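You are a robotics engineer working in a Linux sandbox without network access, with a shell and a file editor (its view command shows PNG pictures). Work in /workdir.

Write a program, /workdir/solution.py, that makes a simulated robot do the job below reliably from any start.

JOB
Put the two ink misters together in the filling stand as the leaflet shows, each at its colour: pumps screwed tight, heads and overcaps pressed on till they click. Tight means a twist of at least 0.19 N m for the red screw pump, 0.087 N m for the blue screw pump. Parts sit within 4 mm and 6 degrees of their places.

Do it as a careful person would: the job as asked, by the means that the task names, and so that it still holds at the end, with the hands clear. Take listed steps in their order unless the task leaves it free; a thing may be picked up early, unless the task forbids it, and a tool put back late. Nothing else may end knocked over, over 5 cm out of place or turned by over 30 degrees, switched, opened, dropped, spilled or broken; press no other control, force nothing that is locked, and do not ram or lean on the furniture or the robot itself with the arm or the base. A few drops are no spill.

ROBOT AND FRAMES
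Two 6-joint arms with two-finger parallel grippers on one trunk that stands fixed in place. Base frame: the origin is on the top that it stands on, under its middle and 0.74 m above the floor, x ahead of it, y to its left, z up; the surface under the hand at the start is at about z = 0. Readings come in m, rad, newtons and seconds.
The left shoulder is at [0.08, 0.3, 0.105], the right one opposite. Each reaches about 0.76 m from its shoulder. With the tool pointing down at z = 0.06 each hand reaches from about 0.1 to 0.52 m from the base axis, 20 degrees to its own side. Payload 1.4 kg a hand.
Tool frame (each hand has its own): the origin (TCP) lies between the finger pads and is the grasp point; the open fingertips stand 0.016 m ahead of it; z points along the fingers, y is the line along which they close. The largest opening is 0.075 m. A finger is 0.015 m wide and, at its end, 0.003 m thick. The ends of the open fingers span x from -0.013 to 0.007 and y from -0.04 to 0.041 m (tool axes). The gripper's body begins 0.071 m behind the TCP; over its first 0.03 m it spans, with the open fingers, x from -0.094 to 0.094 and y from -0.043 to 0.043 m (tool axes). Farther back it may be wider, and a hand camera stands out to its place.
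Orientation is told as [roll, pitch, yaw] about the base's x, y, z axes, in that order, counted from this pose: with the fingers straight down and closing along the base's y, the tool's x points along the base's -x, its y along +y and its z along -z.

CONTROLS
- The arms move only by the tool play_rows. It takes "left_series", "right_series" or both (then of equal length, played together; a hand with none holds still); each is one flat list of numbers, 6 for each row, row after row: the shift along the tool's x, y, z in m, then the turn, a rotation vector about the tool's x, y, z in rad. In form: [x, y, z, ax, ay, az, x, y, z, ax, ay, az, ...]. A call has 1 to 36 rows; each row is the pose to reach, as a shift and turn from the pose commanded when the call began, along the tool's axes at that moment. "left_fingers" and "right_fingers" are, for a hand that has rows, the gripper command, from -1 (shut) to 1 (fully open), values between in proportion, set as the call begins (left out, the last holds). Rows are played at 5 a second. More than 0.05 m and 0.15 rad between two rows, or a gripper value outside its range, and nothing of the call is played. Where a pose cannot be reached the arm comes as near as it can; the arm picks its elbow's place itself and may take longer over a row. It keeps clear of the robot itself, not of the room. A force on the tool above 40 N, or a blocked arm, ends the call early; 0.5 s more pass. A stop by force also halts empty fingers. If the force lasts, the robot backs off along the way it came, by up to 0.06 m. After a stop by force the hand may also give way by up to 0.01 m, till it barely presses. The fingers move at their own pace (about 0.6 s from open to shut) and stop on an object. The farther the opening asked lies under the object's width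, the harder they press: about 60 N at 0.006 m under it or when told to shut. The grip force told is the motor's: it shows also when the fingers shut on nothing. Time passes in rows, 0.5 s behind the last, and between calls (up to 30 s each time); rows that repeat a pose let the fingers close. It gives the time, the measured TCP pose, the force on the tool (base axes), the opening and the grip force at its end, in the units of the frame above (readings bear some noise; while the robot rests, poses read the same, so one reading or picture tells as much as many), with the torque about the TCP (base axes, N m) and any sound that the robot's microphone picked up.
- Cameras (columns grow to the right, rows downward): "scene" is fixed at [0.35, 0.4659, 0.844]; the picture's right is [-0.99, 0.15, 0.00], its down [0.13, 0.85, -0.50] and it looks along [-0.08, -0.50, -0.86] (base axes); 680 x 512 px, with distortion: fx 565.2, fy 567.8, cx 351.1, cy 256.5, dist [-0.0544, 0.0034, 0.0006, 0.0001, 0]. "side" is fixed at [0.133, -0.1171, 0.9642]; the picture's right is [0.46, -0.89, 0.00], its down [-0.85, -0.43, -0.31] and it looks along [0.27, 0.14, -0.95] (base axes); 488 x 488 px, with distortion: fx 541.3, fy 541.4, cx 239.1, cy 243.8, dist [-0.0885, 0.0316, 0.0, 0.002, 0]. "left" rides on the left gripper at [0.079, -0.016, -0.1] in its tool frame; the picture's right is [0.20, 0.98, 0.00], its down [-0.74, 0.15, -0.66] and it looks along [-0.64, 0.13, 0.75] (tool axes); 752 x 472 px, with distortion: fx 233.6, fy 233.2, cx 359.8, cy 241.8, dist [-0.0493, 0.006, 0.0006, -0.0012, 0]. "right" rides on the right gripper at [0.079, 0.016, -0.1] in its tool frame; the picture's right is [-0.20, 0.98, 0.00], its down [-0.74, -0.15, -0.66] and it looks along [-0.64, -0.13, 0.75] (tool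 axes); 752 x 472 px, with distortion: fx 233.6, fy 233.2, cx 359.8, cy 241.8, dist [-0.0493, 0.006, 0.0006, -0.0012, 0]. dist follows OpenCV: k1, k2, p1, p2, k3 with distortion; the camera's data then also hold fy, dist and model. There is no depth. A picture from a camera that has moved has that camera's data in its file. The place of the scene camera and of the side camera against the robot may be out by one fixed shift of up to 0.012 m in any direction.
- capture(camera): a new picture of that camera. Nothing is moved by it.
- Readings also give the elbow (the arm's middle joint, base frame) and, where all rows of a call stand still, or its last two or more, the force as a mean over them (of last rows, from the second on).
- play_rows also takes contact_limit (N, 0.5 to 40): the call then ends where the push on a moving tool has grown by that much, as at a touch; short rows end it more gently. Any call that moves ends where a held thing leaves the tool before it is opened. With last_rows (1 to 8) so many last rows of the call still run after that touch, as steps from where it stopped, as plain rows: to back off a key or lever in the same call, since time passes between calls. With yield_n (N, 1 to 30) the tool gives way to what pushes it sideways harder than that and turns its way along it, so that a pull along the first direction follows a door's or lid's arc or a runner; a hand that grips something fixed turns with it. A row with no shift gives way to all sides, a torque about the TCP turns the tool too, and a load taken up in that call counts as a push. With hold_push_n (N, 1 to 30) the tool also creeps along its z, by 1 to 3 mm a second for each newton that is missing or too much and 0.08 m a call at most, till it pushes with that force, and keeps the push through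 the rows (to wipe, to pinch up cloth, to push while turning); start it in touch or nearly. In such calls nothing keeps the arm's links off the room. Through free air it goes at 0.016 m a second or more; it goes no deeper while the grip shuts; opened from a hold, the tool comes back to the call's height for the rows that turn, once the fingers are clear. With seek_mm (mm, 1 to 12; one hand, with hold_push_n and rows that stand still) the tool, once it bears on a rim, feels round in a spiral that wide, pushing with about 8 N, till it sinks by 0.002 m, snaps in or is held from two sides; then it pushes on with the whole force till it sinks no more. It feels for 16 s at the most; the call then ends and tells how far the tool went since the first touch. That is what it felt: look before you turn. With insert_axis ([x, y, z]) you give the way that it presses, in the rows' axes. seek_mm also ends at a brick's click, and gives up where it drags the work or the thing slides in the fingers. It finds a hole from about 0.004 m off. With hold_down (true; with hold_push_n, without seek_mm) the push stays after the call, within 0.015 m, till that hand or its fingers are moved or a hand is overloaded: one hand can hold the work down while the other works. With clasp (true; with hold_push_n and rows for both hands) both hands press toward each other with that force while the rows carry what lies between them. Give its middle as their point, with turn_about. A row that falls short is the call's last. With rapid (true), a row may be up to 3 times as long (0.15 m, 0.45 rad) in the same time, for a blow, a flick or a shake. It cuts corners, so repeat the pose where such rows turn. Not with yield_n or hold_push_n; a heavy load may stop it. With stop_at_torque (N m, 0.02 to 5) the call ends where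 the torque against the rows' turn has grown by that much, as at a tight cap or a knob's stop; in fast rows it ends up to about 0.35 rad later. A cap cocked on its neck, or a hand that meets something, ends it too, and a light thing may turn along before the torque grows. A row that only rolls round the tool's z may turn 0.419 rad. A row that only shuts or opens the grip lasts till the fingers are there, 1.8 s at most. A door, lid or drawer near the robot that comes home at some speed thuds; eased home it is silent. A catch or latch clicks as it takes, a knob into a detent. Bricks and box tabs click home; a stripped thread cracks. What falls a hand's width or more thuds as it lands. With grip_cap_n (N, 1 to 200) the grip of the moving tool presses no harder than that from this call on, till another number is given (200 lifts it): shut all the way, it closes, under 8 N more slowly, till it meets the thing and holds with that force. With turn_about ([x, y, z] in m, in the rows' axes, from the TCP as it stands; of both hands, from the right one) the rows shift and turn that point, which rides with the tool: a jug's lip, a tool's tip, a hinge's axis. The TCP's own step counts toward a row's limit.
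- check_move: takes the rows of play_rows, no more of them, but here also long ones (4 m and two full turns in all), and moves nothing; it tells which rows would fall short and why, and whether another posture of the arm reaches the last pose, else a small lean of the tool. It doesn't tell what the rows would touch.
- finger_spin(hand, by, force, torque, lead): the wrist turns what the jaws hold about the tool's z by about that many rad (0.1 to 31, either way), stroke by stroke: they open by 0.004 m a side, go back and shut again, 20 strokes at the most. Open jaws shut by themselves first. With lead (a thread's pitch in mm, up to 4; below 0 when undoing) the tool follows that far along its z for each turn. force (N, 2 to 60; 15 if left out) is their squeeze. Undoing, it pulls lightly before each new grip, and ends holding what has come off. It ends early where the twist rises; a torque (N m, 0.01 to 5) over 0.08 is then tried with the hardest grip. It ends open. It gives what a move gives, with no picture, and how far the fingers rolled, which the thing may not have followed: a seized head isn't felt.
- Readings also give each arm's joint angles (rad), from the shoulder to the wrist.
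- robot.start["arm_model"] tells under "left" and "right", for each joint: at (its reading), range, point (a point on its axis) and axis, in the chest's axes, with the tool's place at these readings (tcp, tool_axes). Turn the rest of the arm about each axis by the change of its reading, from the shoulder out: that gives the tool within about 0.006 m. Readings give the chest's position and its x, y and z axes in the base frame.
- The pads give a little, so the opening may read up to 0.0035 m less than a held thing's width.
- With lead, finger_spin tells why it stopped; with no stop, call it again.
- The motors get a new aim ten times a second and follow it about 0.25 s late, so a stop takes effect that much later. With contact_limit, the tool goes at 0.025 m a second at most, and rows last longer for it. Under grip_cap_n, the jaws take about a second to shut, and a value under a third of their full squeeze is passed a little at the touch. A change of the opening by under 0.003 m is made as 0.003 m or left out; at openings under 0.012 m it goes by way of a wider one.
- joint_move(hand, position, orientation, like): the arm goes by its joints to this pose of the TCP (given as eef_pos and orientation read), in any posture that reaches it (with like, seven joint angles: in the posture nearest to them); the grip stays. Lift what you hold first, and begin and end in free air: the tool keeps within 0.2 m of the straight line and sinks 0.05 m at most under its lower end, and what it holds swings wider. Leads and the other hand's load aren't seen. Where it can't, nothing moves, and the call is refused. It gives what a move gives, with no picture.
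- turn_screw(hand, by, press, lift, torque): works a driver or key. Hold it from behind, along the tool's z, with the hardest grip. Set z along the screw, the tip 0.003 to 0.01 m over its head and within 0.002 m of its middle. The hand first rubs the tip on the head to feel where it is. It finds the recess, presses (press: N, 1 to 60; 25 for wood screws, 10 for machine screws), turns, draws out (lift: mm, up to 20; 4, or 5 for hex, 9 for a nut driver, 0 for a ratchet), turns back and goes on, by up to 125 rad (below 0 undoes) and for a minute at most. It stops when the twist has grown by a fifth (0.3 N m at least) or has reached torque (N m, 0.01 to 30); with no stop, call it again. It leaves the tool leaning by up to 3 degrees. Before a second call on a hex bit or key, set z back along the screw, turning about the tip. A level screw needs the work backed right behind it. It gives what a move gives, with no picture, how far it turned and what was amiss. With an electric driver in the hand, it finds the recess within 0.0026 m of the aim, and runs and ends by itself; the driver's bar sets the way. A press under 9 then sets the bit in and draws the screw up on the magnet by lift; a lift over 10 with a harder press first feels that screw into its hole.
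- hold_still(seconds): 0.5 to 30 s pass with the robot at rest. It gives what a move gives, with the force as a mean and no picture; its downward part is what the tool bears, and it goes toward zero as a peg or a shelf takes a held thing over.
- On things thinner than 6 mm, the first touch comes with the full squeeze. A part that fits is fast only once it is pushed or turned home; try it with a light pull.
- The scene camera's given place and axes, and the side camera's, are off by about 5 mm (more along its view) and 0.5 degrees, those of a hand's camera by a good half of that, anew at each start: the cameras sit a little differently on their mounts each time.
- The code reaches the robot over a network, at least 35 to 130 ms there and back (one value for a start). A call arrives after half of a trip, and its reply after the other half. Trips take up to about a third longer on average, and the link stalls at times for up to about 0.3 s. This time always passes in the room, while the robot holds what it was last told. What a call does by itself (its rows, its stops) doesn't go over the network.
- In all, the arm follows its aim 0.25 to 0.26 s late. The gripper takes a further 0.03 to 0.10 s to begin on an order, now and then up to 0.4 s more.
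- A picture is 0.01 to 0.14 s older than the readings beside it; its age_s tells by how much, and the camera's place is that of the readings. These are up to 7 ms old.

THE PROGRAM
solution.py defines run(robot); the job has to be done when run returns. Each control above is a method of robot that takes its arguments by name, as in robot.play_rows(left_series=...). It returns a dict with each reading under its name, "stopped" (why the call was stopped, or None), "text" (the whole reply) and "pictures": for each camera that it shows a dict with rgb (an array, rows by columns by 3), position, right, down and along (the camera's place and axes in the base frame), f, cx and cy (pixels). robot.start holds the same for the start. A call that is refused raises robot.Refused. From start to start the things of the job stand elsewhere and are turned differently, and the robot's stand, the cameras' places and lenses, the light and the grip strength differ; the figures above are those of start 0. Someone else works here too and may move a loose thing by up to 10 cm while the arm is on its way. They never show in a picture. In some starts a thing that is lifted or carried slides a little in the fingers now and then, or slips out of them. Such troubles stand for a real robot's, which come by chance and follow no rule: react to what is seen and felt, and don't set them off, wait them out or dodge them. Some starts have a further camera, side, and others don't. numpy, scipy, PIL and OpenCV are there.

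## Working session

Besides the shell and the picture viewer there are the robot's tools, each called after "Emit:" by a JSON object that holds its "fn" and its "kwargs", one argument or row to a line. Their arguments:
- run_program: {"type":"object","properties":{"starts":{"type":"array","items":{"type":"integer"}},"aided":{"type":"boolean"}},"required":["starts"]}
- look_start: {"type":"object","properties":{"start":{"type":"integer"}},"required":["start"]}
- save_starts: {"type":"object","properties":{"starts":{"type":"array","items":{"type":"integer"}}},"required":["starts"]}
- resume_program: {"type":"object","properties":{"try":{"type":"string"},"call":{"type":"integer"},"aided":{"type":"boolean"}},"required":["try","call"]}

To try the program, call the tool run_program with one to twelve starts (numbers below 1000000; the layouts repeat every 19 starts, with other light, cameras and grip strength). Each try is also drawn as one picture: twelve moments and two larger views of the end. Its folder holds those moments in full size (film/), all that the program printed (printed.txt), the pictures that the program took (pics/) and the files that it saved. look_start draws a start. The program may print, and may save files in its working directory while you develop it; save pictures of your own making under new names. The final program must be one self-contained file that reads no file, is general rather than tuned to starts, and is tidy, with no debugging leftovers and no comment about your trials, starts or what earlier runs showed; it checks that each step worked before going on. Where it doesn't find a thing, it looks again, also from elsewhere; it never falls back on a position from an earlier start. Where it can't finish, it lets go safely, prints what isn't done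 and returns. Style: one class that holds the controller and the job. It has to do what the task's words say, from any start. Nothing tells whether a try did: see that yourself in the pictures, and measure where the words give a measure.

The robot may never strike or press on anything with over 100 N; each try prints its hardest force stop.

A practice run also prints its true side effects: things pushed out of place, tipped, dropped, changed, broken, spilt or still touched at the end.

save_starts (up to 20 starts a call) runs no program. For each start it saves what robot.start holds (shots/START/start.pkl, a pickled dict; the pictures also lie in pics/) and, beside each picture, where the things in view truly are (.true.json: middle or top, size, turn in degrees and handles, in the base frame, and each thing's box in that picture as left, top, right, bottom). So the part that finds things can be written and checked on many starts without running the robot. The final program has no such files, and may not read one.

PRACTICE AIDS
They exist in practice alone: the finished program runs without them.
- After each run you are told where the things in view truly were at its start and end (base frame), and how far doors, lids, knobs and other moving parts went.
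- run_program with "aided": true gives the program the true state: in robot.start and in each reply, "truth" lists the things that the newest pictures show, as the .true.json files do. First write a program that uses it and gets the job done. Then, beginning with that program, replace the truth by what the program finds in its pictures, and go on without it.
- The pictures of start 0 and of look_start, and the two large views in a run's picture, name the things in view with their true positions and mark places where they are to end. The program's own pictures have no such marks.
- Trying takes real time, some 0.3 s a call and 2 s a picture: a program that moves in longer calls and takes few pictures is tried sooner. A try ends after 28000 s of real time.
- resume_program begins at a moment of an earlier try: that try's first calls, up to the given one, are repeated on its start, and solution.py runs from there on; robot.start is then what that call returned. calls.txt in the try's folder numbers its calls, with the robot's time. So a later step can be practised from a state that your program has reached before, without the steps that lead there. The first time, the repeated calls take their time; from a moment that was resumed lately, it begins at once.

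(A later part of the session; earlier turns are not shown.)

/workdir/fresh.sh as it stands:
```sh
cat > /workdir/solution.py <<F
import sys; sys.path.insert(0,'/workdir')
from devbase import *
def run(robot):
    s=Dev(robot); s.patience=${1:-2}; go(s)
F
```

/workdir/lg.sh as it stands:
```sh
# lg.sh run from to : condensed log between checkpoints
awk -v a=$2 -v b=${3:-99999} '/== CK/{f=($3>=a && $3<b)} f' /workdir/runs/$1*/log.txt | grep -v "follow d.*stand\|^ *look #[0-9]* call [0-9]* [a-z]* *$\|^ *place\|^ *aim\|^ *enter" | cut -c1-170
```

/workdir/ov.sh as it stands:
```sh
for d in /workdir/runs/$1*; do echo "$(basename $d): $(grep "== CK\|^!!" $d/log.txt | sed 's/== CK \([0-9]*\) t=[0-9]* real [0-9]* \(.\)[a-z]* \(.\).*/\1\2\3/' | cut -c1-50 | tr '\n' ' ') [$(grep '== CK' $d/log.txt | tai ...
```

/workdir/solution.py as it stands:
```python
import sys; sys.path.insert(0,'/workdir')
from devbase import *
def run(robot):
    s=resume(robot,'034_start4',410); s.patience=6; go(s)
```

```bash
cd /workdir && sh ov.sh 043; sh lg.sh 043_start4 410 | grep -v "^ *glide" | cut -c1-150 | head -70
```

```text
043_start4: 410rh !!  the red head isn't seen where it was 414rh 416rh !!  the left arm was stopped: stopped in row 6 (le 433rh 439rh 455rh 474rh 474bh 485bh 504bh 504rc 504rc 515rc 533rc 548bc 548bc 562bc 572bc 577bc 594bc 625bc  [572s]
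== CK 410 t=1083 real 0 red head
pick red_head
 grip 411 right 0.022 p [ 264.5 -360.8  163.5] l3 F [-0.8 -0.3 -0.5] Mz 0.0 op 22.1 g0
 fly 412 left . p [271.9 364.4 167.2] l6 F [ 1.4 -1.4  1.3] Mz 0.01 op 30.2 g0
 fly 413 right . p [275.2 -87.6  63. ] l29 F [0.7 0.8 0.4] Mz 0.0 op 22.1 g0
 follow d [0. 0. 0.] sup 0.00 0.00 red head [278.8 -89.9  21. ] t180.0 TRUE [262.1 -64.8   8.5] t0 y2
!!  the red head isn't seen where it was
recover
== CK 414 t=1125 real 55 red head
look_at [261.9 -64.8  14.9]
 fly 415 right . p [217.5 -91.2 140.2] l34 F [0.2 0.8 0.9] Mz 0.04 op 22.1 g0
found red head [262.1 -64.9   8. ] t0.0 TRUE [262.1 -64.8   8.5] t0 y2
tell_ends red_head
== CK 416 t=1132 real 60 red head
pick red_head
 grip 417 left 0.022 p [271.  364.4 166.3] l6 F [ 1.8 -0.9  0.3] Mz 0.05 op 22.1 g0
 fly 418 right . p [ 260.3 -360.6  163.5] l3 F [-1.3  0.9 -1.8] Mz -0.02 op 22.1 g0
 fly 419 left . p [262.4 -60.2  64.8] l20 F [ 0.3 -0.7  0.5] Mz 0.0 op 22.1 g0
 follow d [ 0.1  0.2 -0. ] sup 0.86 red head [262.1 -64.7   8. ] t0.0 TRUE [262.1 -64.8   8.5] t0 y2
 follow d [-0.   0.1 -0. ] sup 0.86 red head [262.1 -64.6   8. ] t0.0 TRUE [262.1 -64.8   8.5] t0 y2
 follow d [-0.1  0.3 -0. ] sup 0.69 red head [262.  -64.3   8. ] t0.0 TRUE [262.1 -64.8   8.5] t0 y2
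 follow d [-0.  -0.2 -0. ] sup 0.62 0.63 red head [262.  -64.5   8. ] t0.0 TRUE [262.1 -64.8   7.5] t0 y2
 grip 430 left 0 30 p [261.1 -59.8  26.2] l20 F [-0.2 -0.1  2.5] Mz -0.02 op 13.3 g31
 [432 play_rows] stopped in row 6 (left hand): the held thing left the tool; the commanded pose is now the measured one ['stopped in row 6 (left hand)
!!  the left arm was stopped: stopped in row 6 (left hand): the held thing left the tool; the commanded pose is now the measured one
recover
 release
  grip 433 left 0.022 p [261.4 -60.1  54. ] l20 F [0.4 0.9 0.1] Mz 0.02 op 22.4 g0
== CK 433 t=1180 real 96 red head
look_at [264.6 -65.3  43.9]
 fly 435 left . p [263.1 -61.9 143.3] l17 F [-1.2  0.9  0.7] Mz 0.07 op 22.4 g0
 look #118 call 436 left  ['red head']
look_at [264.5 -68.3  14.9]
 fly 437 left . p [272.  360.5 166.5] l6 F [ 1.4 -0.2  0.8] Mz 0.03 op 22.4 g0
 fly 438 right . p [220.8 -95.3 137.9] l34 F [1.  0.9 1.4] Mz 0.05 op 22.1 g0
found red head [264.5 -68.3   8. ] t0.0 TRUE [264.1 -67.8   8.5] t0 y3
tell_ends red_head
== CK 439 t=1193 real 106 red head
pick red_head
 grip 440 left 0.03 p [271.2 360.6 166. ] l6 F [0.4 0.9 1. ] Mz 0.01 op 30.4 g0
 fly 441 right . p [ 260.4 -362.5  163.1] l4 F [-1.   0.1 -1.7] Mz -0.01 op 22.1 g0
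 fly 442 left . p [259.4 -68.4  65.8] l9 F [0.  0.6 1. ] Mz 0.02 op 30.4 g0
 follow d [-0.3  0.   0. ] sup 0.85 red head [264.2 -68.3   8. ] t0.0 TRUE [264.1 -67.8   8.5] t0 y3
 follow d [ 0.3  0.2 -0. ] sup 0.86 red head [264.5 -68.1   8. ] t0.0 TRUE [264.1 -67.8   8.5] t0 y3
 follow d [ 0.  -0.2  0. ] sup 0.84 red head [264.5 -68.2   8. ] t0.0 TRUE [264.1 -67.8   8.5] t0 y3
 follow d [-0.  -0.1 -0. ] sup 0.84 red head [264.5 -68.3   8. ] t0.0 TRUE [264.1 -67.8   8.5] t0 y3
 grip 453 left 0 30 p [261.8 -69.6  28.3] l10 F [ 0.3  1.9 -0.5] Mz 0.01 op 13.3 g31
== CK 455 t=1241 real 140 red head
put
 fly 456 left . p [286.7 141.7 167.4] l10 F [ 1.  -1.5  1.1] Mz 0.02 op 13.3 g31
   hold sup 0.69 /25 red head [289.  142.6 147. ] t0.6 TRUE [289.  143.2 147.5] t1 y13
   follow d [0.6 0.4 0. ] sup 0.78 red bottle [287.2 146.4  12.1] t0.2 TRUE [287.1 146.2  12. ] t0 y99
   hold sup 0.58 0.65 0.71 0.64 0.47 /25 red head [286.6 146.7 125. ] t1.2 TRUE [286.  147.2 125.5] t1 y13
   follow d [0.2 0.1 0. ] sup 0.83 red bottle [287.3 146.5  12.1] t0.2 TRUE [287.1 146.2  12. ] t0 y99
   hold sup 0.64 /22 red head [287.5 147.6 125.2] t1.4 TRUE [287.  148.2 125.5] t1 y13
   follow d [-0.   0.1  0. ] sup 0.79 red bottle [287.3 146.6  12.1] t0.2 TRUE [287.1 146.2  12. ] t0 y99
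  swing 466 left [-0.6  0.1 20.1] 0.01416 p [287.9 146.4 135.7] l10 F [-2.3  1.   3.3] Mz 0.0 op 13.3 g31
 push 468 left . 8 p [287.1 146.3 134.5] l10 F [-1.3  0.4 11.5] Mz 0.02 op 13.3 g32
 push 469 left . 14 p [286.6 146.9 133.9] l10 F [-0.8 -0.3 17.8] Mz 0.03 op 13.3 g31
  [470 play_rows] None ['heard: snap']
 push 470 left . 20 p [285.  148.2 128.8] l10 F [-0.4 -1.  20.9] Mz -0.05 op 13.3 g31
 push 471 left . 0 p [288.2 145.6 134.6] l10 F [-0.8  0.   0.5] Mz -0.03 op 13.3 g31
 release
  grip 472 left 0.03 p [288.2 145.6 134.7] l10 F [ 0.   0.3 -0.4] Mz -0.02 op 30.4 g0
 follow d [ 1.9  0.2 -0. ] sup 0.80 red bottle [289.2 146.7  12.1] t0.2 TRUE [289.1 147.2  12. ] t0 y102
 inspect sup 0.58/14 red head [289.5 146.9 115.8] t0.1 TRUE [289.1 147.2 114.5] t0 y13 
== CK 474 t=1293 real 188 red head
== CK 474 t=1293 real 188 blue head
pick blue_head
 grip 475 left 0.03 p [288.2 144.1 164.2] l10 F [-1.1  0.6 -1.2] Mz 0.01 op 30.4 g0
```

```bash
cd /workdir && nproc && free -g | head -2 && df -h . | tail -1 && du -sh runs && sh fresh.sh 9
```

```text
2
               total        used        free      shared  buff/cache   available
Mem:               3           0           3           0           0           3
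/dev/vda        252G  5.8G   76G   8% /
4.0G	runs
```

Emit:
{"fn": "run_program", "kwargs": {
  "starts": [1,9,10,11,12,13,14,15,16,17,18],
  "aided": true
}}

```text
start 1: the program ran to its end; ended at 1328 s after 531 calls; force stops 0; side effects: none; picture: runs/044_start1/film.png
truly, at the start (base frame, m): filling stand middle [0.327, 0.037, 0.023], turned 106.0 degrees; red spray bottle middle [0.474, -0.098, 0.051], turned 9.0 degrees; blue spray bottle middle [0.459, 0.044, 0.051], turned -99.0 degrees; red screw pump middle [0.425, -0.223, 0.066], turned -90.0 degrees; red spray head middle [0.305, -0.118, 0.015], turned -69.0 degrees; red overcap middle [0.366, 0.247, 0.021], turned 118.0 degrees; blue screw pump middle [0.425, -0.157, 0.066], turned -90.0 degrees; blue spray head middle [0.38, 0.203, 0.015], turned 24.0 degrees; blue overcap middle [0.456, -0.041, 0.021], turned 136.0 degrees; pump rack middle [0.425, -0.19, 0.045], turned -90.0 degrees; mister project board middle [0.355, 0.05, 0.004], turned -90.0 degrees; mister leaflet middle [0.625, 0.05, 0.133], turned -90.0 degrees
truly, at the end (base frame, m): filling stand middle [0.327, 0.037, 0.023], turned 106.0 degrees; red spray bottle middle [0.333, -0.008, 0.055], turned 172.0 degrees; blue spray bottle middle [0.308, 0.077, 0.055], turned 88.0 degrees; red screw pump middle [0.333, -0.008, 0.072], turned 98.0 degrees; red spray head middle [0.333, -0.008, 0.121], turned -117.0 degrees; red overcap middle [0.333, -0.008, 0.12], turned -158.0 degrees; blue screw pump middle [0.308, 0.077, 0.072], turned 137.0 degrees; blue spray head middle [0.308, 0.077, 0.121], turned 24.0 degrees; blue overcap middle [0.308, 0.077, 0.12], turned 39.0 degrees; pump rack middle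 [0.426, -0.19, 0.045], turned -90.0 degrees; mister project board middle [0.355, 0.05, 0.004], turned -90.0 degrees; folded teal t-shirt middle [0.321, -0.759, 0.03], turned -89.0 degrees; folded teal t-shirt middle [0.326, -0.754, 0.01], turned -91.0 degrees
Both misters are put together.
calls 531 t 1328 490:the blue cap doesn't go in

start 9: the program ran to its end; ended at 2048 s after 759 calls; force stops 0; side effects: none; picture: runs/044_start9/film.png
truly, at the start (base frame, m): filling stand middle [0.313, 0.097, 0.023], turned -91.0 degrees; red spray bottle middle [0.391, 0.104, 0.051], turned 129.0 degrees; blue spray bottle middle [0.307, 0.303, 0.051], turned -154.0 degrees; red screw pump middle [0.407, -0.179, 0.066], turned -91.0 degrees; red spray head middle [0.363, -0.009, 0.015], turned 111.0 degrees; red overcap middle [0.37, 0.279, 0.021], turned 38.0 degrees; blue screw pump middle [0.408, -0.113, 0.066], turned -91.0 degrees; blue spray head middle [0.378, 0.162, 0.015], turned 37.0 degrees; blue overcap middle [0.439, 0.02, 0.021], turned 102.0 degrees; pump rack middle [0.408, -0.146, 0.045], turned -91.0 degrees; mister project board middle [0.343, 0.096, 0.004], turned -91.0 degrees; mister leaflet middle [0.625, 0.1, 0.133], turned -90.0 degrees; folded teal t-shirt middle [0.326, -0.704, 0.01], turned -91.0 degrees; folded teal t-shirt middle [0.321, -0.709, 0.03], turned -89.0 degrees
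truly, at the end (base frame, m): filling stand middle [0.314, 0.097, 0.023], turned -92.0 degrees; red spray bottle middle [0.323, 0.14, 0.055], turned -37.0 degrees; blue spray bottle middle [0.321, 0.052, 0.055], turned 0.0 degrees; red screw pump middle [0.323, 0.14, 0.072], turned 128.0 degrees; red spray head middle [0.323, 0.14, 0.121], turned 134.0 degrees; red overcap middle [0.323, 0.14, 0.12], turned 90.0 degrees; blue screw pump middle [0.321, 0.052, 0.072], turned 119.0 degrees; blue spray head middle [0.321, 0.052, 0.121], turned -152.0 degrees; blue overcap middle [0.321, 0.052, 0.12], turned -148.0 degrees; pump rack middle [0.408, -0.146, 0.045], turned -91.0 degrees; mister project board middle [0.343, 0.096, 0.004], turned -91.0 degrees; folded teal t-shirt middle [0.321, -0.709, 0.03], turned -89.0 degrees; folded teal t-shirt middle [0.326, -0.704, 0.01], turned -91.0 degrees; mister leaflet middle [0.625, 0.1, 0.133], turned -90.0 degrees
Both misters are put together.
calls 759 t 2048 429:the red cap doesn't go in; 475:the red cap doesn't go in; 553:the red cap doesn't go in; 609:the red cap doesn't go in; 629:the red cap isn't seen where it was

start 10: the program ran to its end; ended at 1302 s after 508 calls; force stops 0; side effects: none; picture: runs/044_start10/film.png
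truly, at the start (base frame, m): filling stand middle [0.284, 0.056, 0.023], turned 180.0 degrees; red spray bottle middle [0.463, 0.097, 0.051], turned -146.0 degrees; blue spray bottle middle [0.353, 0.249, 0.051], turned -33.0 degrees; red screw pump middle [0.425, -0.173, 0.066], turned -90.0 degrees; red spray head middle [0.337, -0.016, 0.015], turned -5.0 degrees; red overcap middle [0.381, 0.304, 0.021], turned -34.0 degrees; blue screw pump middle [0.425, -0.107, 0.066], turned -90.0 degrees; blue spray head middle [0.284, 0.234, 0.015], turned -177.0 degrees; blue overcap middle [0.406, 0.041, 0.021], turned 153.0 degrees; pump rack middle [0.425, -0.14, 0.045], turned -90.0 degrees; mister project board middle [0.355, 0.1, 0.004], turned -90.0 degrees; mister leaflet middle [0.625, 0.1, 0.133], turned -90.0 degrees; folded teal t-shirt middle [0.326, -0.704, 0.01], turned -91.0 degrees; folded teal t-shirt middle [0.321, -0.709, 0.03], turned -89.0 degrees
truly, at the end (base frame, m): filling stand middle [0.284, 0.056, 0.023], turned 180.0 degrees; red spray bottle middle [0.329, 0.048, 0.055], turned 48.0 degrees; blue spray bottle middle [0.24, 0.047, 0.055], turned 117.0 degrees; red screw pump middle [0.329, 0.048, 0.072], turned 137.0 degrees; red spray head middle [0.329, 0.048, 0.121], turned 12.0 degrees; red overcap middle [0.329, 0.048, 0.12], turned 105.0 degrees; blue screw pump middle [0.24, 0.047, 0.072], turned 147.0 degrees; blue spray head middle [0.24, 0.047, 0.121], turned -165.0 degrees; blue overcap middle [0.24, 0.047, 0.12], turned 145.0 degrees; pump rack middle [0.425, -0.14, 0.045], turned -90.0 degrees; mister project board middle [0.355, 0.1, 0.004], turned -90.0 degrees; folded teal t-shirt middle [0.321, -0.709, 0.03],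 turned -89.0 degrees; folded teal t-shirt middle [0.326, -0.704, 0.01], turned -91.0 degrees; mister leaflet middle [0.625, 0.1, 0.133], turned -90.0 degrees
Both misters are put together.
calls 508 t 1302

start 11: the program ran to its end; ended at 1227 s after 472 calls; force stops 0; side effects: none; picture: runs/044_start11/film.png
truly, at the start (base frame, m): filling stand middle [0.267, -0.051, 0.023], turned -91.0 degrees; red spray bottle middle [0.418, -0.02, 0.051], turned -4.0 degrees; blue spray bottle middle [0.395, 0.1, 0.051], turned -74.0 degrees; red screw pump middle [0.363, -0.325, 0.066], turned -91.0 degrees; red spray head middle [0.263, -0.236, 0.015], turned 25.0 degrees; red overcap middle [0.312, 0.134, 0.021], turned -29.0 degrees; blue screw pump middle [0.364, -0.259, 0.066], turned -91.0 degrees; blue spray head middle [0.317, -0.022, 0.015], turned -88.0 degrees; blue overcap middle [0.357, -0.097, 0.021], turned -59.0 degrees; pump rack middle [0.364, -0.292, 0.045], turned -91.0 degrees; mister project board middle [0.297, -0.051, 0.004], turned -91.0 degrees; mister leaflet middle [0.581, -0.05, 0.133], turned -89.0 degrees
truly, at the end (base frame, m): filling stand middle [0.267, -0.051, 0.023], turned -91.0 degrees; red spray bottle middle [0.277, -0.005, 0.055], turned 145.0 degrees; blue spray bottle middle [0.274, -0.097, 0.055], turned 32.0 degrees; red screw pump middle [0.277, -0.005, 0.072], turned 139.0 degrees; red spray head middle [0.277, -0.005, 0.121], turned 65.0 degrees; red overcap middle [0.277, -0.005, 0.12], turned 91.0 degrees; blue screw pump middle [0.274, -0.097, 0.072], turned 120.0 degrees; blue spray head middle [0.274, -0.097, 0.121], turned 72.0 degrees; blue overcap middle [0.274, -0.097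, 0.12], turned -83.0 degrees; pump rack middle [0.364, -0.292, 0.045], turned -91.0 degrees; mister project board middle [0.297, -0.051, 0.004], turned -91.0 degrees; mister leaflet middle [0.581, -0.05, 0.133], turned -89.0 degrees
Both misters are put together.
calls 472 t 1227 334:the fingers don't come to the blue head

start 12: the program ran to its end; ended at 1425 s after 516 calls; force stops 0; side effects: none; picture: runs/044_start12/film.png
truly, at the start (base frame, m): filling stand middle [0.294, 0.094, 0.023], turned -20.0 degrees; red spray bottle middle [0.439, 0.13, 0.051], turned -59.0 degrees; blue spray bottle middle [0.415, 0.356, 0.051], turned 101.0 degrees; red screw pump middle [0.425, -0.123, 0.066], turned -90.0 degrees; red spray head middle [0.346, -0.001, 0.015], turned -10.0 degrees; red overcap middle [0.348, 0.306, 0.021], turned -67.0 degrees; blue screw pump middle [0.425, -0.057, 0.066], turned -90.0 degrees; blue spray head middle [0.345, 0.201, 0.015], turned -63.0 degrees; blue overcap middle [0.432, 0.016, 0.021], turned 178.0 degrees; mister project board middle [0.355, 0.15, 0.004], turned -90.0 degrees; pump rack middle [0.425, -0.09, 0.045], turned -90.0 degrees; mister leaflet middle [0.625, 0.15, 0.133], turned -90.0 degrees; folded teal t-shirt middle [0.326, -0.654, 0.01], turned -91.0 degrees; folded teal t-shirt middle [0.321, -0.659, 0.03], turned -89.0 degrees
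truly, at the end (base frame, m): filling stand middle [0.294, 0.094, 0.023], turned -20.0 degrees; red spray bottle middle [0.255, 0.116, 0.055], turned 114.0 degrees; blue spray bottle middle [0.34, 0.086, 0.055], turned -127.0 degrees; red screw pump middle [0.255, 0.116, 0.072], turned 141.0 degrees; red spray head middle [0.255, 0.116, 0.121], turned 60.0 degrees; red overcap middle [0.255, 0.116, 0.12], turned 100.0 degrees; blue screw pump middle [0.34, 0.086, 0.072], turned 121.0 degrees; blue spray head middle [0.34, 0.086, 0.121], turned -55.0 degrees; blue overcap middle [0.34, 0.086, 0.12], turned 54.0 degrees; mister project board middle [0.355, 0.15, 0.004], turned -90.0 degrees; folded teal t-shirt middle [0.321, -0.659, 0.03], turned -89.0 degrees; pump rack middle [0.425, -0.09, 0.045], turned -90.0 degrees; folded teal t-shirt middle [0.326, -0.654, 0.01], turned -91.0 degrees; mister leaflet middle [0.625, 0.15, 0.133], turned -90.0 degrees
Both misters are put together.
calls 516 t 1425 89:the left arm was stopped: stopped in row 9 (left hand): the held thing left the tool; the commanded pose is now the measured one

start 13: the program ran to its end; ended at 1322 s after 490 calls; force stops 0; side effects: none; picture: runs/044_start13/film.png
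truly, at the start (base frame, m): filling stand middle [0.325, 0.0, 0.023], turned -90.0 degrees; red spray bottle middle [0.411, 0.027, 0.051], turned 167.0 degrees; blue spray bottle middle [0.411, 0.187, 0.051], turned 114.0 degrees; red screw pump middle [0.425, -0.273, 0.066], turned -90.0 degrees; red spray head middle [0.362, -0.131, 0.015], turned -5.0 degrees; red overcap middle [0.331, 0.185, 0.021], turned -92.0 degrees; blue screw pump middle [0.425, -0.207, 0.066], turned -90.0 degrees; blue spray head middle [0.29, 0.14, 0.015], turned 35.0 degrees; blue overcap middle [0.379, -0.051, 0.021], turned -85.0 degrees; pump rack middle [0.425, -0.24, 0.045], turned -90.0 degrees; mister project board middle [0.355, 0.0, 0.004], turned -90.0 degrees; mister leaflet middle [0.632, 0.06, 0.133], turned -90.0 degrees
truly, at the end (base frame, m): filling stand middle [0.325, 0.0, 0.023], turned -90.0 degrees; red spray bottle middle [0.334, 0.044, 0.055], turned -3.0 degrees; blue spray bottle middle [0.334, -0.044, 0.055], turned -80.0 degrees; red screw pump middle [0.334, 0.044, 0.072], turned 149.0 degrees; red spray head middle [0.334, 0.044, 0.121], turned 75.0 degrees; red overcap middle [0.334, 0.044, 0.12], turned 105.0 degrees; blue screw pump middle [0.334, -0.044, 0.072], turned 133.0 degrees; blue spray head middle [0.334, -0.044, 0.121], turned 44.0 degrees; blue overcap middle [0.334, -0.044, 0.12], turned -116.0 degrees; pump rack middle [0.425, -0.24, 0.045], turned -90.0 degrees; mister project board middle [0.355, 0.0, 0.004], turned -90.0 degrees
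Both misters are put together.
calls 490 t 1322

start 14: the program ran to its end; ended at 1248 s after 484 calls; force stops 0; side effects: none; picture: runs/044_start14/film.png
truly, at the start (base frame, m): filling stand middle [0.242, 0.02, 0.023], turned 88.0 degrees; red spray bottle middle [0.243, 0.262, 0.051], turned 116.0 degrees; blue spray bottle middle [0.423, 0.203, 0.051], turned 156.0 degrees; red screw pump middle [0.375, -0.223, 0.066], turned -90.0 degrees; red spray head middle [0.244, -0.128, 0.015], turned 93.0 degrees; red overcap middle [0.304, 0.265, 0.021], turned -5.0 degrees; blue screw pump middle [0.375, -0.157, 0.066], turned -90.0 degrees; blue spray head middle [0.309, 0.207, 0.015], turned -62.0 degrees; blue overcap middle [0.392, -0.076, 0.021], turned -6.0 degrees; pump rack middle [0.375, -0.19, 0.045], turned -90.0 degrees; mister project board middle [0.305, 0.05, 0.004], turned -90.0 degrees; mister leaflet middle [0.575, 0.05, 0.133], turned -90.0 degrees
truly, at the end (base frame, m): filling stand middle [0.242, 0.02, 0.023], turned 88.0 degrees; red spray bottle middle [0.234, -0.026, 0.055], turned -139.0 degrees; blue spray bottle middle [0.235, 0.065, 0.055], turned -43.0 degrees; red screw pump middle [0.234, -0.026, 0.072], turned 152.0 degrees; red spray head middle [0.234, -0.026, 0.121], turned 125.0 degrees; red overcap middle [0.234, -0.026, 0.12], turned 139.0 degrees; blue screw pump middle [0.235, 0.065, 0.072], turned 141.0 degrees; blue overcap middle [0.235, 0.065, 0.12], turned -89.0 degrees; pump rack middle [0.375, -0.19, 0.045], turned -90.0 degrees; mister project board middle [0.305, 0.05, 0.004], turned -90.0 degrees; folded teal t-shirt middle [0.271, -0.759, 0.03], turned -89.0 degrees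; folded teal t-shirt middle [0.276, -0.754, 0.01], turned -91.0 degrees; mister leaflet middle [0.575, 0.05, 0.133], turned -90.0 degrees
Both misters are put together.
calls 484 t 1248

start 15: the program ran to its end; ended at 1650 s after 631 calls; force stops 0; side effects: none; picture: runs/044_start15/film.png
truly, at the start (base frame, m): filling stand middle [0.325, 0.0, 0.023], turned -90.0 degrees; red spray bottle middle [0.455, -0.01, 0.051], turned -104.0 degrees; blue spray bottle middle [0.378, 0.177, 0.051], turned 146.0 degrees; red screw pump middle [0.425, -0.273, 0.066], turned -90.0 degrees; red spray head middle [0.344, -0.14, 0.015], turned 100.0 degrees; red overcap middle [0.335, 0.2, 0.024], turned -90.0 degrees; blue screw pump middle [0.425, -0.207, 0.066], turned -90.0 degrees; blue spray head middle [0.304, 0.107, 0.015], turned -134.0 degrees; blue overcap middle [0.467, -0.074, 0.021], turned 84.0 degrees; pump rack middle [0.425, -0.24, 0.045], turned -90.0 degrees; mister project board middle [0.355, 0.0, 0.004], turned -90.0 degrees; mister leaflet middle [0.625, 0.0, 0.133], turned -90.0 degrees
truly, at the end (base frame, m): filling stand middle [0.325, 0.0, 0.023], turned -90.0 degrees; red spray bottle middle [0.334, 0.044, 0.055], turned 88.0 degrees; blue spray bottle middle [0.334, -0.045, 0.055], turned -35.0 degrees; red screw pump middle [0.334, 0.044, 0.072], turned 145.0 degrees; red spray head middle [0.334, 0.044, 0.121], turned 80.0 degrees; red overcap middle [0.334, 0.044, 0.12], turned -52.0 degrees; blue screw pump middle [0.334, -0.045, 0.072], turned 131.0 degrees; blue overcap middle [0.334, -0.045, 0.12], turned -100.0 degrees; pump rack middle [0.425, -0.24, 0.045], turned -90.0 degrees; mister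 project board middle [0.355, 0.0, 0.004], turned -90.0 degrees
Both misters are put together.
calls 631 t 1650 464:the blue cap doesn't go in; 518:the blue cap doesn't go in; 570:the blue cap isn't seen where it was

start 16: the program ran to its end; ended at 1080 s after 449 calls; force stops 0; side effects: none; picture: runs/044_start16/film.png
truly, at the start (base frame, m): filling stand middle [0.236, 0.049, 0.023], turned -27.0 degrees; red spray bottle middle [0.297, 0.267, 0.051], turned 71.0 degrees; blue spray bottle middle [0.369, 0.194, 0.051], turned -146.0 degrees; red screw pump middle [0.361, -0.188, 0.066], turned -90.0 degrees; red spray head middle [0.232, -0.091, 0.015], turned 46.0 degrees; red overcap middle [0.27, 0.284, 0.024], turned -90.0 degrees; blue screw pump middle [0.361, -0.122, 0.066], turned -90.0 degrees; blue spray head middle [0.293, 0.221, 0.015], turned -98.0 degrees; blue overcap middle [0.377, 0.029, 0.021], turned 132.0 degrees; pump rack middle [0.361, -0.155, 0.045], turned -90.0 degrees; mister leaflet middle [0.581, 0.108, 0.133], turned -89.0 degrees; mister project board middle [0.291, 0.084, 0.004], turned -90.0 degrees; folded teal t-shirt middle [0.276, -0.704, 0.01], turned -91.0 degrees; folded teal t-shirt middle [0.271, -0.709, 0.03], turned -89.0 degrees
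truly, at the end (base frame, m): filling stand middle [0.236, 0.049, 0.023], turned -27.0 degrees; red spray bottle middle [0.198, 0.078, 0.055], turned -150.0 degrees; blue spray bottle middle [0.279, 0.035, 0.055], turned 24.0 degrees; red screw pump middle [0.198, 0.078, 0.072], turned 149.0 degrees; red spray head middle [0.198, 0.078, 0.121], turned 51.0 degrees; red overcap middle [0.198, 0.078, 0.12], turned -124.0 degrees; blue screw pump middle [0.279, 0.035, 0.072], turned 131.0 degrees; blue overcap middle [0.279, 0.035, 0.12], turned 69.0 degrees; pump rack middle [0.361, -0.155, 0.045], turned -90.0 degrees; mister project board middle [0.291, 0.084, 0.004], turned -90.0 degrees; folded teal t-shirt middle [0.271, -0.709, 0.03], turned -89.0 degrees; folded teal t-shirt middle [0.276, -0.704, 0.01], turned -91.0 degrees; mister leaflet middle [0.581, 0.108, 0.133], turned -89.0 degrees
Both misters are put together.
calls 449 t 1080

start 17: the program ran to its end; ended at 1647 s after 589 calls; force stops 0; side effects: none; picture: runs/044_start17/film.png
truly, at the start (base frame, m): filling stand middle [0.255, 0.089, 0.023], turned 176.0 degrees; red spray bottle middle [0.423, 0.078, 0.051], turned 14.0 degrees; blue spray bottle middle [0.383, 0.02, 0.051], turned -166.0 degrees; red screw pump middle [0.375, -0.223, 0.066], turned -90.0 degrees; red spray head middle [0.268, -0.124, 0.015], turned 155.0 degrees; red overcap middle [0.327, 0.215, 0.021], turned 149.0 degrees; blue screw pump middle [0.375, -0.157, 0.066], turned -90.0 degrees; blue spray head middle [0.275, 0.18, 0.015], turned -90.0 degrees; blue overcap middle [0.353, -0.086, 0.021], turned -178.0 degrees; pump rack middle [0.375, -0.19, 0.045], turned -90.0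 degrees; mister project board middle [0.305, 0.05, 0.004], turned -90.0 degrees; mister leaflet middle [0.575, 0.05, 0.133], turned -90.0 degrees
truly, at the end (base frame, m): filling stand middle [0.255, 0.089, 0.023], turned 176.0 degrees; red spray bottle middle [0.299, 0.077, 0.055], turned -106.0 degrees; blue spray bottle middle [0.209, 0.083, 0.055], turned 91.0 degrees; red screw pump middle [0.299, 0.077, 0.072], turned 157.0 degrees; red spray head middle [0.299, 0.077, 0.121], turned -166.0 degrees; red overcap middle [0.299, 0.077, 0.12], turned 82.0 degrees; blue screw pump middle [0.209, 0.083, 0.072], turned -163.0 degrees; blue overcap middle [0.209, 0.083, 0.12], turned -64.0 degrees; pump rack middle [0.375, -0.19, 0.045], turned -90.0 degrees; mister project board middle [0.305, 0.05, 0.004], turned -90.0 degrees; folded teal t-shirt middle [0.271, -0.759, 0.03], turned -89.0 degrees; folded teal t-shirt middle [0.276, -0.754, 0.01], turned -91.0 degrees; mister leaflet middle [0.575, 0.05, 0.133], turned -90.0 degrees
Both misters are put together.
calls 589 t 1647 454:the red cap doesn't come over its place

start 18: the program ran to its end; ended at 1095 s after 425 calls; force stops 0; side effects: none; picture: runs/044_start18/film.png
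truly, at the start (base frame, m): filling stand middle [0.325, 0.05, 0.023], turned -90.0 degrees; red spray bottle middle [0.391, 0.275, 0.051], turned -30.0 degrees; blue spray bottle middle [0.392, 0.031, 0.051], turned -172.0 degrees; red screw pump middle [0.425, -0.223, 0.066], turned -90.0 degrees; red spray head middle [0.348, -0.069, 0.015], turned -94.0 degrees; red overcap middle [0.344, 0.205, 0.021], turned -153.0 degrees; blue screw pump middle [0.425, -0.157, 0.066], turned -90.0 degrees; blue spray head middle [0.33, 0.16, 0.015], turned 116.0 degrees; blue overcap middle [0.394, -0.022, 0.021], turned 43.0 degrees; pump rack middle [0.425, -0.19, 0.045], turned -90.0 degrees; mister project board middle [0.355, 0.05, 0.004], turned -90.0 degrees; mister leaflet middle [0.625, 0.05, 0.133], turned -90.0 degrees
truly, at the end (base frame, m): filling stand middle [0.325, 0.05, 0.023], turned -90.0 degrees; red spray bottle middle [0.333, 0.096, 0.055], turned 137.0 degrees; blue spray bottle middle [0.334, 0.006, 0.055], turned -37.0 degrees; red screw pump middle [0.333, 0.096, 0.072], turned 157.0 degrees; red spray head middle [0.333, 0.096, 0.121], turned -84.0 degrees; red overcap middle [0.333, 0.096, 0.12], turned 92.0 degrees; blue screw pump middle [0.334, 0.006, 0.072], turned 136.0 degrees; blue spray head middle [0.334, 0.006, 0.121], turned 144.0 degrees; blue overcap middle [0.392, -0.019, 0.02], turned 133.0 degrees; pump rack middle [0.425, -0.19, 0.045], turned -90.0 degrees; mister project board middle [0.355, 0.05, 0.004], turned -90.0 degrees; mister leaflet middle [0.625, 0.05, 0.133], turned -90.0 degrees
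workdir/devbase.py", line 65, in advance
    except RuntimeError as e: s.say('!! ',e); s.errs.append('%d:%s'%(s.n,e)); assert len(s.errs)<s.patience,'patience'; raise
                                                                                     ^^^^^^^^^^^^^^^^^^^^^^
AssertionError: patience

calls 425 t 1095 425:there is no room to grip the blue cap; 425:there is no room to grip the blue cap; 425:there is no room to grip the blue cap; 425:there is no room to grip the blue cap; 425:there is no room to grip the blue cap; 425:there is no room to grip the blue cap; 425:there is no room to grip the blue cap; 425:there is no room to grip the blue cap; 425:there is no room to grip the blue cap
```

```bash
cd /workdir && sh ov.sh 044 | cut -c1-520; for k in 1 9 10 11 12 13 14 15 16 17 18; do echo -n "$k:$(grep -c 'heard: snap' runs/044_start$k/log.txt) "; done
```

```text
044_start1: 38rb 56rb 71rb 71bb 87bb 101bb 101rp 114rp 136rp 208bp 219bp 238bp 299rh 302rh 315rh 333rh 333bh 336bh 348bh 361bh 361rc 363rc 374rc 391rc 409bc 409bc 422bc 440bc 451bc !!  the blue cap doesn't go in 491bc 515bc  [1279s]
044_start10: 38rb 55rb 68rb 68bb 81bb 94bb 94rp 108rp 136rp 203bp 219bp 253bp 313rh 313rh 327rh 343rh 343bh 345bh 356bh 372bh 372rc 372rc 383rc 410rc 427bc 427bc 441bc 450bc 460bc 471bc 493bc  [1230s]
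044_start11: 38rb 52rb 67rb 67bb 82bb 97bb 97rp 109rp 133rp 197bp 209bp 229bp 288rh 290rh 303rh 319rh 319bh 319bh !!  the fingers don't come to the blue head 337bh 352bh 369bh 369rc 374rc 389rc 406rc 426bc 426bc 440bc 457bc  [1192s]
044_start12: 43rb 57rb 75rb 75bb !!  the left arm was stopped: stopped in row 9 (le 90bb 107bb 124bb 124rp 138rp 159rp 220bp 233bp 253bp 318rh 318rh 331rh 349rh 349bh 349bh 360bh 380bh 380rc 380rc 393rc 423rc 438bc 438bc 455bc 464bc 468bc 479bc 496bc  [1300s]
044_start13: 38rb 52rb 68rb 68bb 80bb 97bb 97rp 111rp 132rp 201bp 214bp 237bp 307rh 307rh 318rh 339rh 339bh 339bh 354bh 373bh 373rc 375rc 386rc 402rc 416bc 416bc 429bc 437bc 442bc 454bc 473bc  [1199s]
044_start14: 38rb 51rb 70rb 70bb 83bb 97bb 97rp 111rp 130rp 189bp 202bp 222bp 285rh 285rh 298rh 312rh 312bh 315bh 326bh 341bh 341rc 347rc 358rc 385rc 400bc 400bc 412bc 420bc 425bc 439bc 464bc  [1157s]
044_start15: 38rb 52rb 66rb 66bb 79bb 94bb 94rp 110rp 134rp 200bp 214bp 232bp 302rh 302rh 313rh 328rh 328bh 328bh 341bh 356bh 356rc 356rc 368rc 387rc 402bc 402bc 418bc !!  the blue cap doesn't go in 465bc !!  the blue cap doesn't go in 519bc 528bc 541bc 553bc 561bc 566bc !!  the blue cap isn't seen where it was 570bc 572bc 592bc 611bc  [1526s]
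044_start16: 38rb 51rb 70rb 70bb 81bb 96bb 96rp 109rp 130rp 193bp 208bp 230bp 294rh 296rh 309rh 326rh 326bh 326bh 337bh 353bh 353rc 353rc 366rc 382rc 397bc 397bc 410bc 433bc  [1010s]
044_start17: 38rb 55rb 70rb 70bb 82bb 95bb 95rp 110rp 136rp 207bp 219bp 247bp 307rh 310rh 321rh 350rh 350bh 350bh 364bh 381bh 381rc 387rc 399rc !!  the red cap doesn't come over its place 455rc 487rc 503bc 505bc 519bc 528bc 533bc 545bc 568bc  [1583s]
044_start18: 38rb 54rb 67rb 67bb 80bb 95bb 95rp 111rp 140rp 207bp 220bp 241bp 312rh 312rh 324rh 341rh 341bh 341bh 353bh 367bh 367rc 367rc 379rc 405rc 422bc 425bc !!  there is no room to grip the blue cap 425bc !!  there is no room to grip the blue cap 425bc !!  there is no room to grip the blue cap 425bc !!  there is no room to grip the blue cap 425bc !!  there is no room to grip the blue cap 425bc !!  there is no room to grip the blue cap 425bc !!  there is no room to grip the blue cap 425bc !!  there is no room t
044_start9: 38rb 53rb 69rb 69bb 83bb 97bb 97rp 112rp 140rp 199bp 215bp 237bp 299rh 299rh 314rh 331rh 331bh 331bh 343bh 361bh 361rc 367rc 378rc !!  the red cap doesn't go in 430rc !!  the red cap doesn't go in 476rc 485rc 495rc 508rc !!  the red cap doesn't go in 554rc !!  the red cap doesn't go in 610rc 618rc 625rc !!  the red cap isn't seen where it was 629rc 641rc 654rc 679rc 694bc 694bc 713bc 742bc  [2047s]
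1:4 9:4 10:4 11:4 12:4 13:4 14:4 15:4 16:4 17:4 18:3 
```

```bash
cd /workdir && sh lg.sh 044_start9 378 480 | grep -v "^ *glide" | cut -c1-140 | head -64
```

```text
== CK 378 t=940 real 875 red cap
put
 fly 380 left . p [323.5 143.6 172.2] l69 F [0.6 1.  0.1] Mz -0.03 op 24.1 g16
   hold SLID [-0.9  0.6 -0.4] [-0.  0. -0.] sup 0.60 0.63 0.72 0.60 0.09 /42 red cap [327.7 146.2 151.3] t1.2 TRUE [330.3 145.4 181.5] t179 
   follow d [ 0.1 -0.2  0. ] sup 0.80 red bottle [326.6 144.3  12.1] t0.1 TRUE [328.  144.3  12. ] t0 y-42
   hold sup 0.65 0.65 0.68 0.60 0.09 /39 red cap [325.5 145.  132.9] t1.1 TRUE [327.3 145.4 162.5] t179 y-161
   follow d [ 0.  -0.1 -0. ] sup 0.80 red bottle [326.6 144.2  12.1] t0.1 TRUE [328.  144.3  12. ] t0 y-42
  swing 387 left [-18.1  -0.2  11.5] 0.01287 p [322.9 139.  149. ] l72 F [0.2 2.2 3.1] Mz 0.01 op 24.1 g16
  swing 389 left [-18.1  -0.2  11.5] -0.008 p [322.  140.  152.5] l71 F [ 0.2 -0.5 -0.1] Mz 0.01 op 24.1 g16
   hold sup 0.66 0.66 0.71 0.63 0.07 /39 red cap [326.8 143.3 131.5] t0.9 TRUE [328.3 142.4 161.5] t179 y-161
   follow d [ 0.1 -0.1 -0. ] sup 0.79 red bottle [326.7 144.1  12.1] t0.1 TRUE [329.  144.3  12. ] t0 y-42
   hold sup 0.66 0.66 0.65 0.59 0.07 /39 red cap [328.  144.8 133.7] t1.5 TRUE [329.5 144.5 163.5] t178 y-161
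   follow d [ 0.2 -0.1  0. ] sup 0.77 red bottle [327.  144.   12.1] t0.1 TRUE [329.  144.3  12. ] t0 y-42
  swing 395 left [-17.8  -0.1  11.5] 0.01368 p [324.3 139.7 149.2] l72 F [0.  1.3 3.3] Mz 0.0 op 24.1 g16
  swing 397 left [-17.8  -0.1  11.5] -0.008 p [323.6 141.5 153.7] l71 F [ 0.1 -0.5 -0.9] Mz 0.02 op 24.1 g15
   hold sup 0.65 0.65 0.68 0.61 0.02 /39 red cap [328.5 144.2 133.2] t1.1 TRUE [330.3 144.4 162.5] t179 y-161
   follow d [ 0.1 -0.  -0. ] sup 0.78 red bottle [327.1 143.9  12.1] t0.1 TRUE [329.  144.3  12. ] t0 y-42
   hold sup 0.66 0.66 0.68 0.61 0.12 /39 red cap [325.8 144.4 131.9] t0.9 TRUE [327.3 144.4 161.5] t179 y-161
   follow d [0.2 0.1 0. ] sup 0.80 red bottle [327.2 144.1  12.1] t0.1 TRUE [329.  144.3  12. ] t0 y-42
  swing 403 left [-18.1  -0.1  11.5] 0.01188 p [322.8 139.7 149.3] l72 F [0.5 1.5 3.7] Mz -0.01 op 24.1 g16
  swing 405 left [-18.1  -0.1  11.5] -0.008 p [321.8 140.6 153.6] l71 F [ 0.  -0.3 -0.5] Mz -0.01 op 24.1 g16
   hold sup 0.66 0.67 0.71 0.63 0.09 /39 red cap [326.8 143.4 132.8] t1.0 TRUE [328.3 143.4 162.5] t179 y-161
   follow d [ 0.1 -0.1  0. ] sup 0.80 red bottle [327.4 144.   12.1] t0.1 TRUE [329.  144.3  12. ] t0 y-42
   hold sup 0.66 0.67 0.71 0.65 0.13 /39 red cap [327.  144.3 133.4] t1.6 TRUE [328.5 144.5 163.5] t178 y-161
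   follow d [ 0.1  0.1 -0. ] sup 0.77 red bottle [327.5 144.1  12.1] t0.1 TRUE [329.  144.3  12. ] t0 y-42
  swing 410 left [-18.1  -0.3  11.5] 0.01339 p [324.  141.1 149.1] l72 F [-0.6  1.   3. ] Mz 0.01 op 24.1 g16
  swing 412 left [-18.1  -0.3  11.5] -0.008 p [323.4 141.9 153.3] l71 F [-0.1 -0.7 -0.7] Mz -0.01 op 24.1 g15
   hold sup 0.68 /39 red cap [328.  143.7 132.3] t1.1 TRUE [329.3 143.4 162.5] t179 y-161
   follow d [0.4 0.1 0. ] sup 0.77 red bottle [327.9 144.2  12.1] t0.1 TRUE [329.  144.3  12. ] t0 y-41
   hold sup 0.65 0.65 0.73 0.64 0.23 /40 red cap [328.8 142.1 133.5] t1.4 TRUE [330.5 142.5 163.5] t178 y-161
   follow d [ 0.1 -0.1 -0. ] sup 0.79 red bottle [328.  144.   12.1] t0.1 TRUE [329.  144.3  12. ] t0 y-41
  swing 418 left [-17.9  -0.3  11.7] 0.0135 p [325.6 139.6 148.8] l72 F [-0.4  1.2  4.8] Mz 0.03 op 24.1 g16
  swing 420 left [-17.9  -0.3  11.7] -0.008 p [325.3 139.7 153.2] l71 F [ 0.  -1.7 -1. ] Mz -0.01 op 24.1 g16
   hold sup 0.64 0.65 0.69 0.63 0.03 /40 red cap [329.9 141.8 132.1] t1.0 TRUE [331.3 141.4 162.5] t179 y-160
   follow d [ 0.1  0.4 -0. ] sup 0.76 red bottle [328.1 144.4  12.1] t0.1 TRUE [330.  144.3  12. ] t0 y-41
   hold sup 0.65 0.66 0.69 0.62 0.14 /39 red cap [327.6 145.9 132.4] t1.6 TRUE [329.5 146.5 162.5] t178 y-160
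   follow d [ 0.  0. -0.] sup 0.79 red bottle [328.1 144.4  12.1] t0.1 TRUE [330.  144.3  12. ] t0 y-41
  swing 427 left [-18.2   0.   11.7] 0.01242 p [323.9 140.9 149. ] l72 F [-0.3  2.4  2.5] Mz 0.03 op 24.1 g16
  swing 429 left [-18.2   0.   11.7] -0.008 p [323.6 141.9 152.1] l71 F [ 0.2 -0.5 -1.3] Mz 0.03 op 24.1 g16
!!  the red cap doesn't go in
recover
== CK 430 t=1104 real 1067 red cap
put
 fly 431 left . p [323.7 141.7 174.5] l71 F [-0.8 -2.1  0. ] Mz 0.05 op 24.1 g16
   hold sup 0.63 0.64 0.66 0.60 0.09 /42 red cap [328.8 143.8 153.7] t1.1 TRUE [330.3 143.4 183.5] t179 y-161
   follow d [ 0.4 -0.3  0. ] sup 0.81 red bottle [328.5 144.1  12.1] t0.1 TRUE [330.  144.3  12. ] t0 y-41
   hold sup 0.67 /39 red cap [327.4 145.6 131.2] t1.2 TRUE [329.5 145.5 161.5] t178 y-161
   follow d [-0.1  0.2 -0. ] sup 0.81 red bottle [328.4 144.3  12.1] t0.1 TRUE [330.  144.3  12. ] t0 y-41
  swing 438 left [-18.1  -0.2  11.7] 0.01124 p [323.5 142.6 149.1] l72 F [-1.7  1.7  3.1] Mz -0.03 op 24.1 g15
  swing 440 left [-18.1  -0.2  11.7] -0.008 p [323.1 143.3 154.6] l71 F [ 0.3 -0.9 -0.8] Mz 0.0 op 24.1 g16
   hold sup 0.67 /39 red cap [327.9 145.4 133.4] t1.1 TRUE [329.3 145.4 163.5] t179 y-161
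   follow d [0.2 0.  0. ] sup 0.79 red bottle [328.7 144.3  12.1] t0.2 TRUE [330.  144.3  12. ] t0 y-41
   hold sup 0.65 0.66 0.71 0.60 0.12 /40 red cap [330.1 144.3 133.3] t1.7 TRUE [331.5 144.5 163.5] t178 y-161
   follow d [ 0.1 -0.  -0. ] sup 0.79 red bottle [328.8 144.3  12.1] t0.2 TRUE [330.  144.3  12. ] t0 y-41
  swing 445 left [-18.1  -0.3  11.4] 0.01326 p [326.1 142.  149. ] l72 F [-0.5  1.7  2.2] Mz -0.02 op 24.1 g15
  swing 447 left [-18.1  -0.3  11.4] -0.008 p [325.3 143.2 153.7] l71 F [ 0.6  0.1 -0.2] Mz 0.0 op 24.1 g16
   hold sup 0.69 /39 red cap [330.1 145.  132.9] t1.0 TRUE [331.3 145.4 162.5] t179 y-161
   follow d [-0.   0.1 -0. ] sup 0.76 red bottle [328.8 144.4  12.1] t0.2 TRUE [330.  144.3  12. ] t0 y-41
   hold sup 0.67 /39 red cap [328.  144.3 133.7] t1.6 TRUE [329.5 144.5 163.5] t178 y-161
   follow d [ 0.1  0.  -0. ] sup 0.79 red bottle [328.8 144.4  12.1] t0.2 TRUE [330.  144.3  12. ] t0 y-41
  swing 453 left [-17.9  -0.1  11.6] 0.01368 p [323.7 141.6 148.9] l72 F [0.2 1.9 3.3] Mz -0.02 op 24.1 g16
  swing 455 left [-17.9  -0.1  11.6] -0.008 p [323.6 142.7 152.8] l71 F [ 0.1 -1.3 -1. ] Mz 0.02 op 24.1 g17
   hold sup 0.67 /39 red cap [328.3 144.6 132.1] t0.9 TRUE [329.3 144.4 162.5] t179 y-161
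   follow d [ 0.2  0.2 -0. ] sup 0.79 red bottle [329.  144.7  12.1] t0.2 TRUE [331.  145.3  12. ] t0 y-42
```

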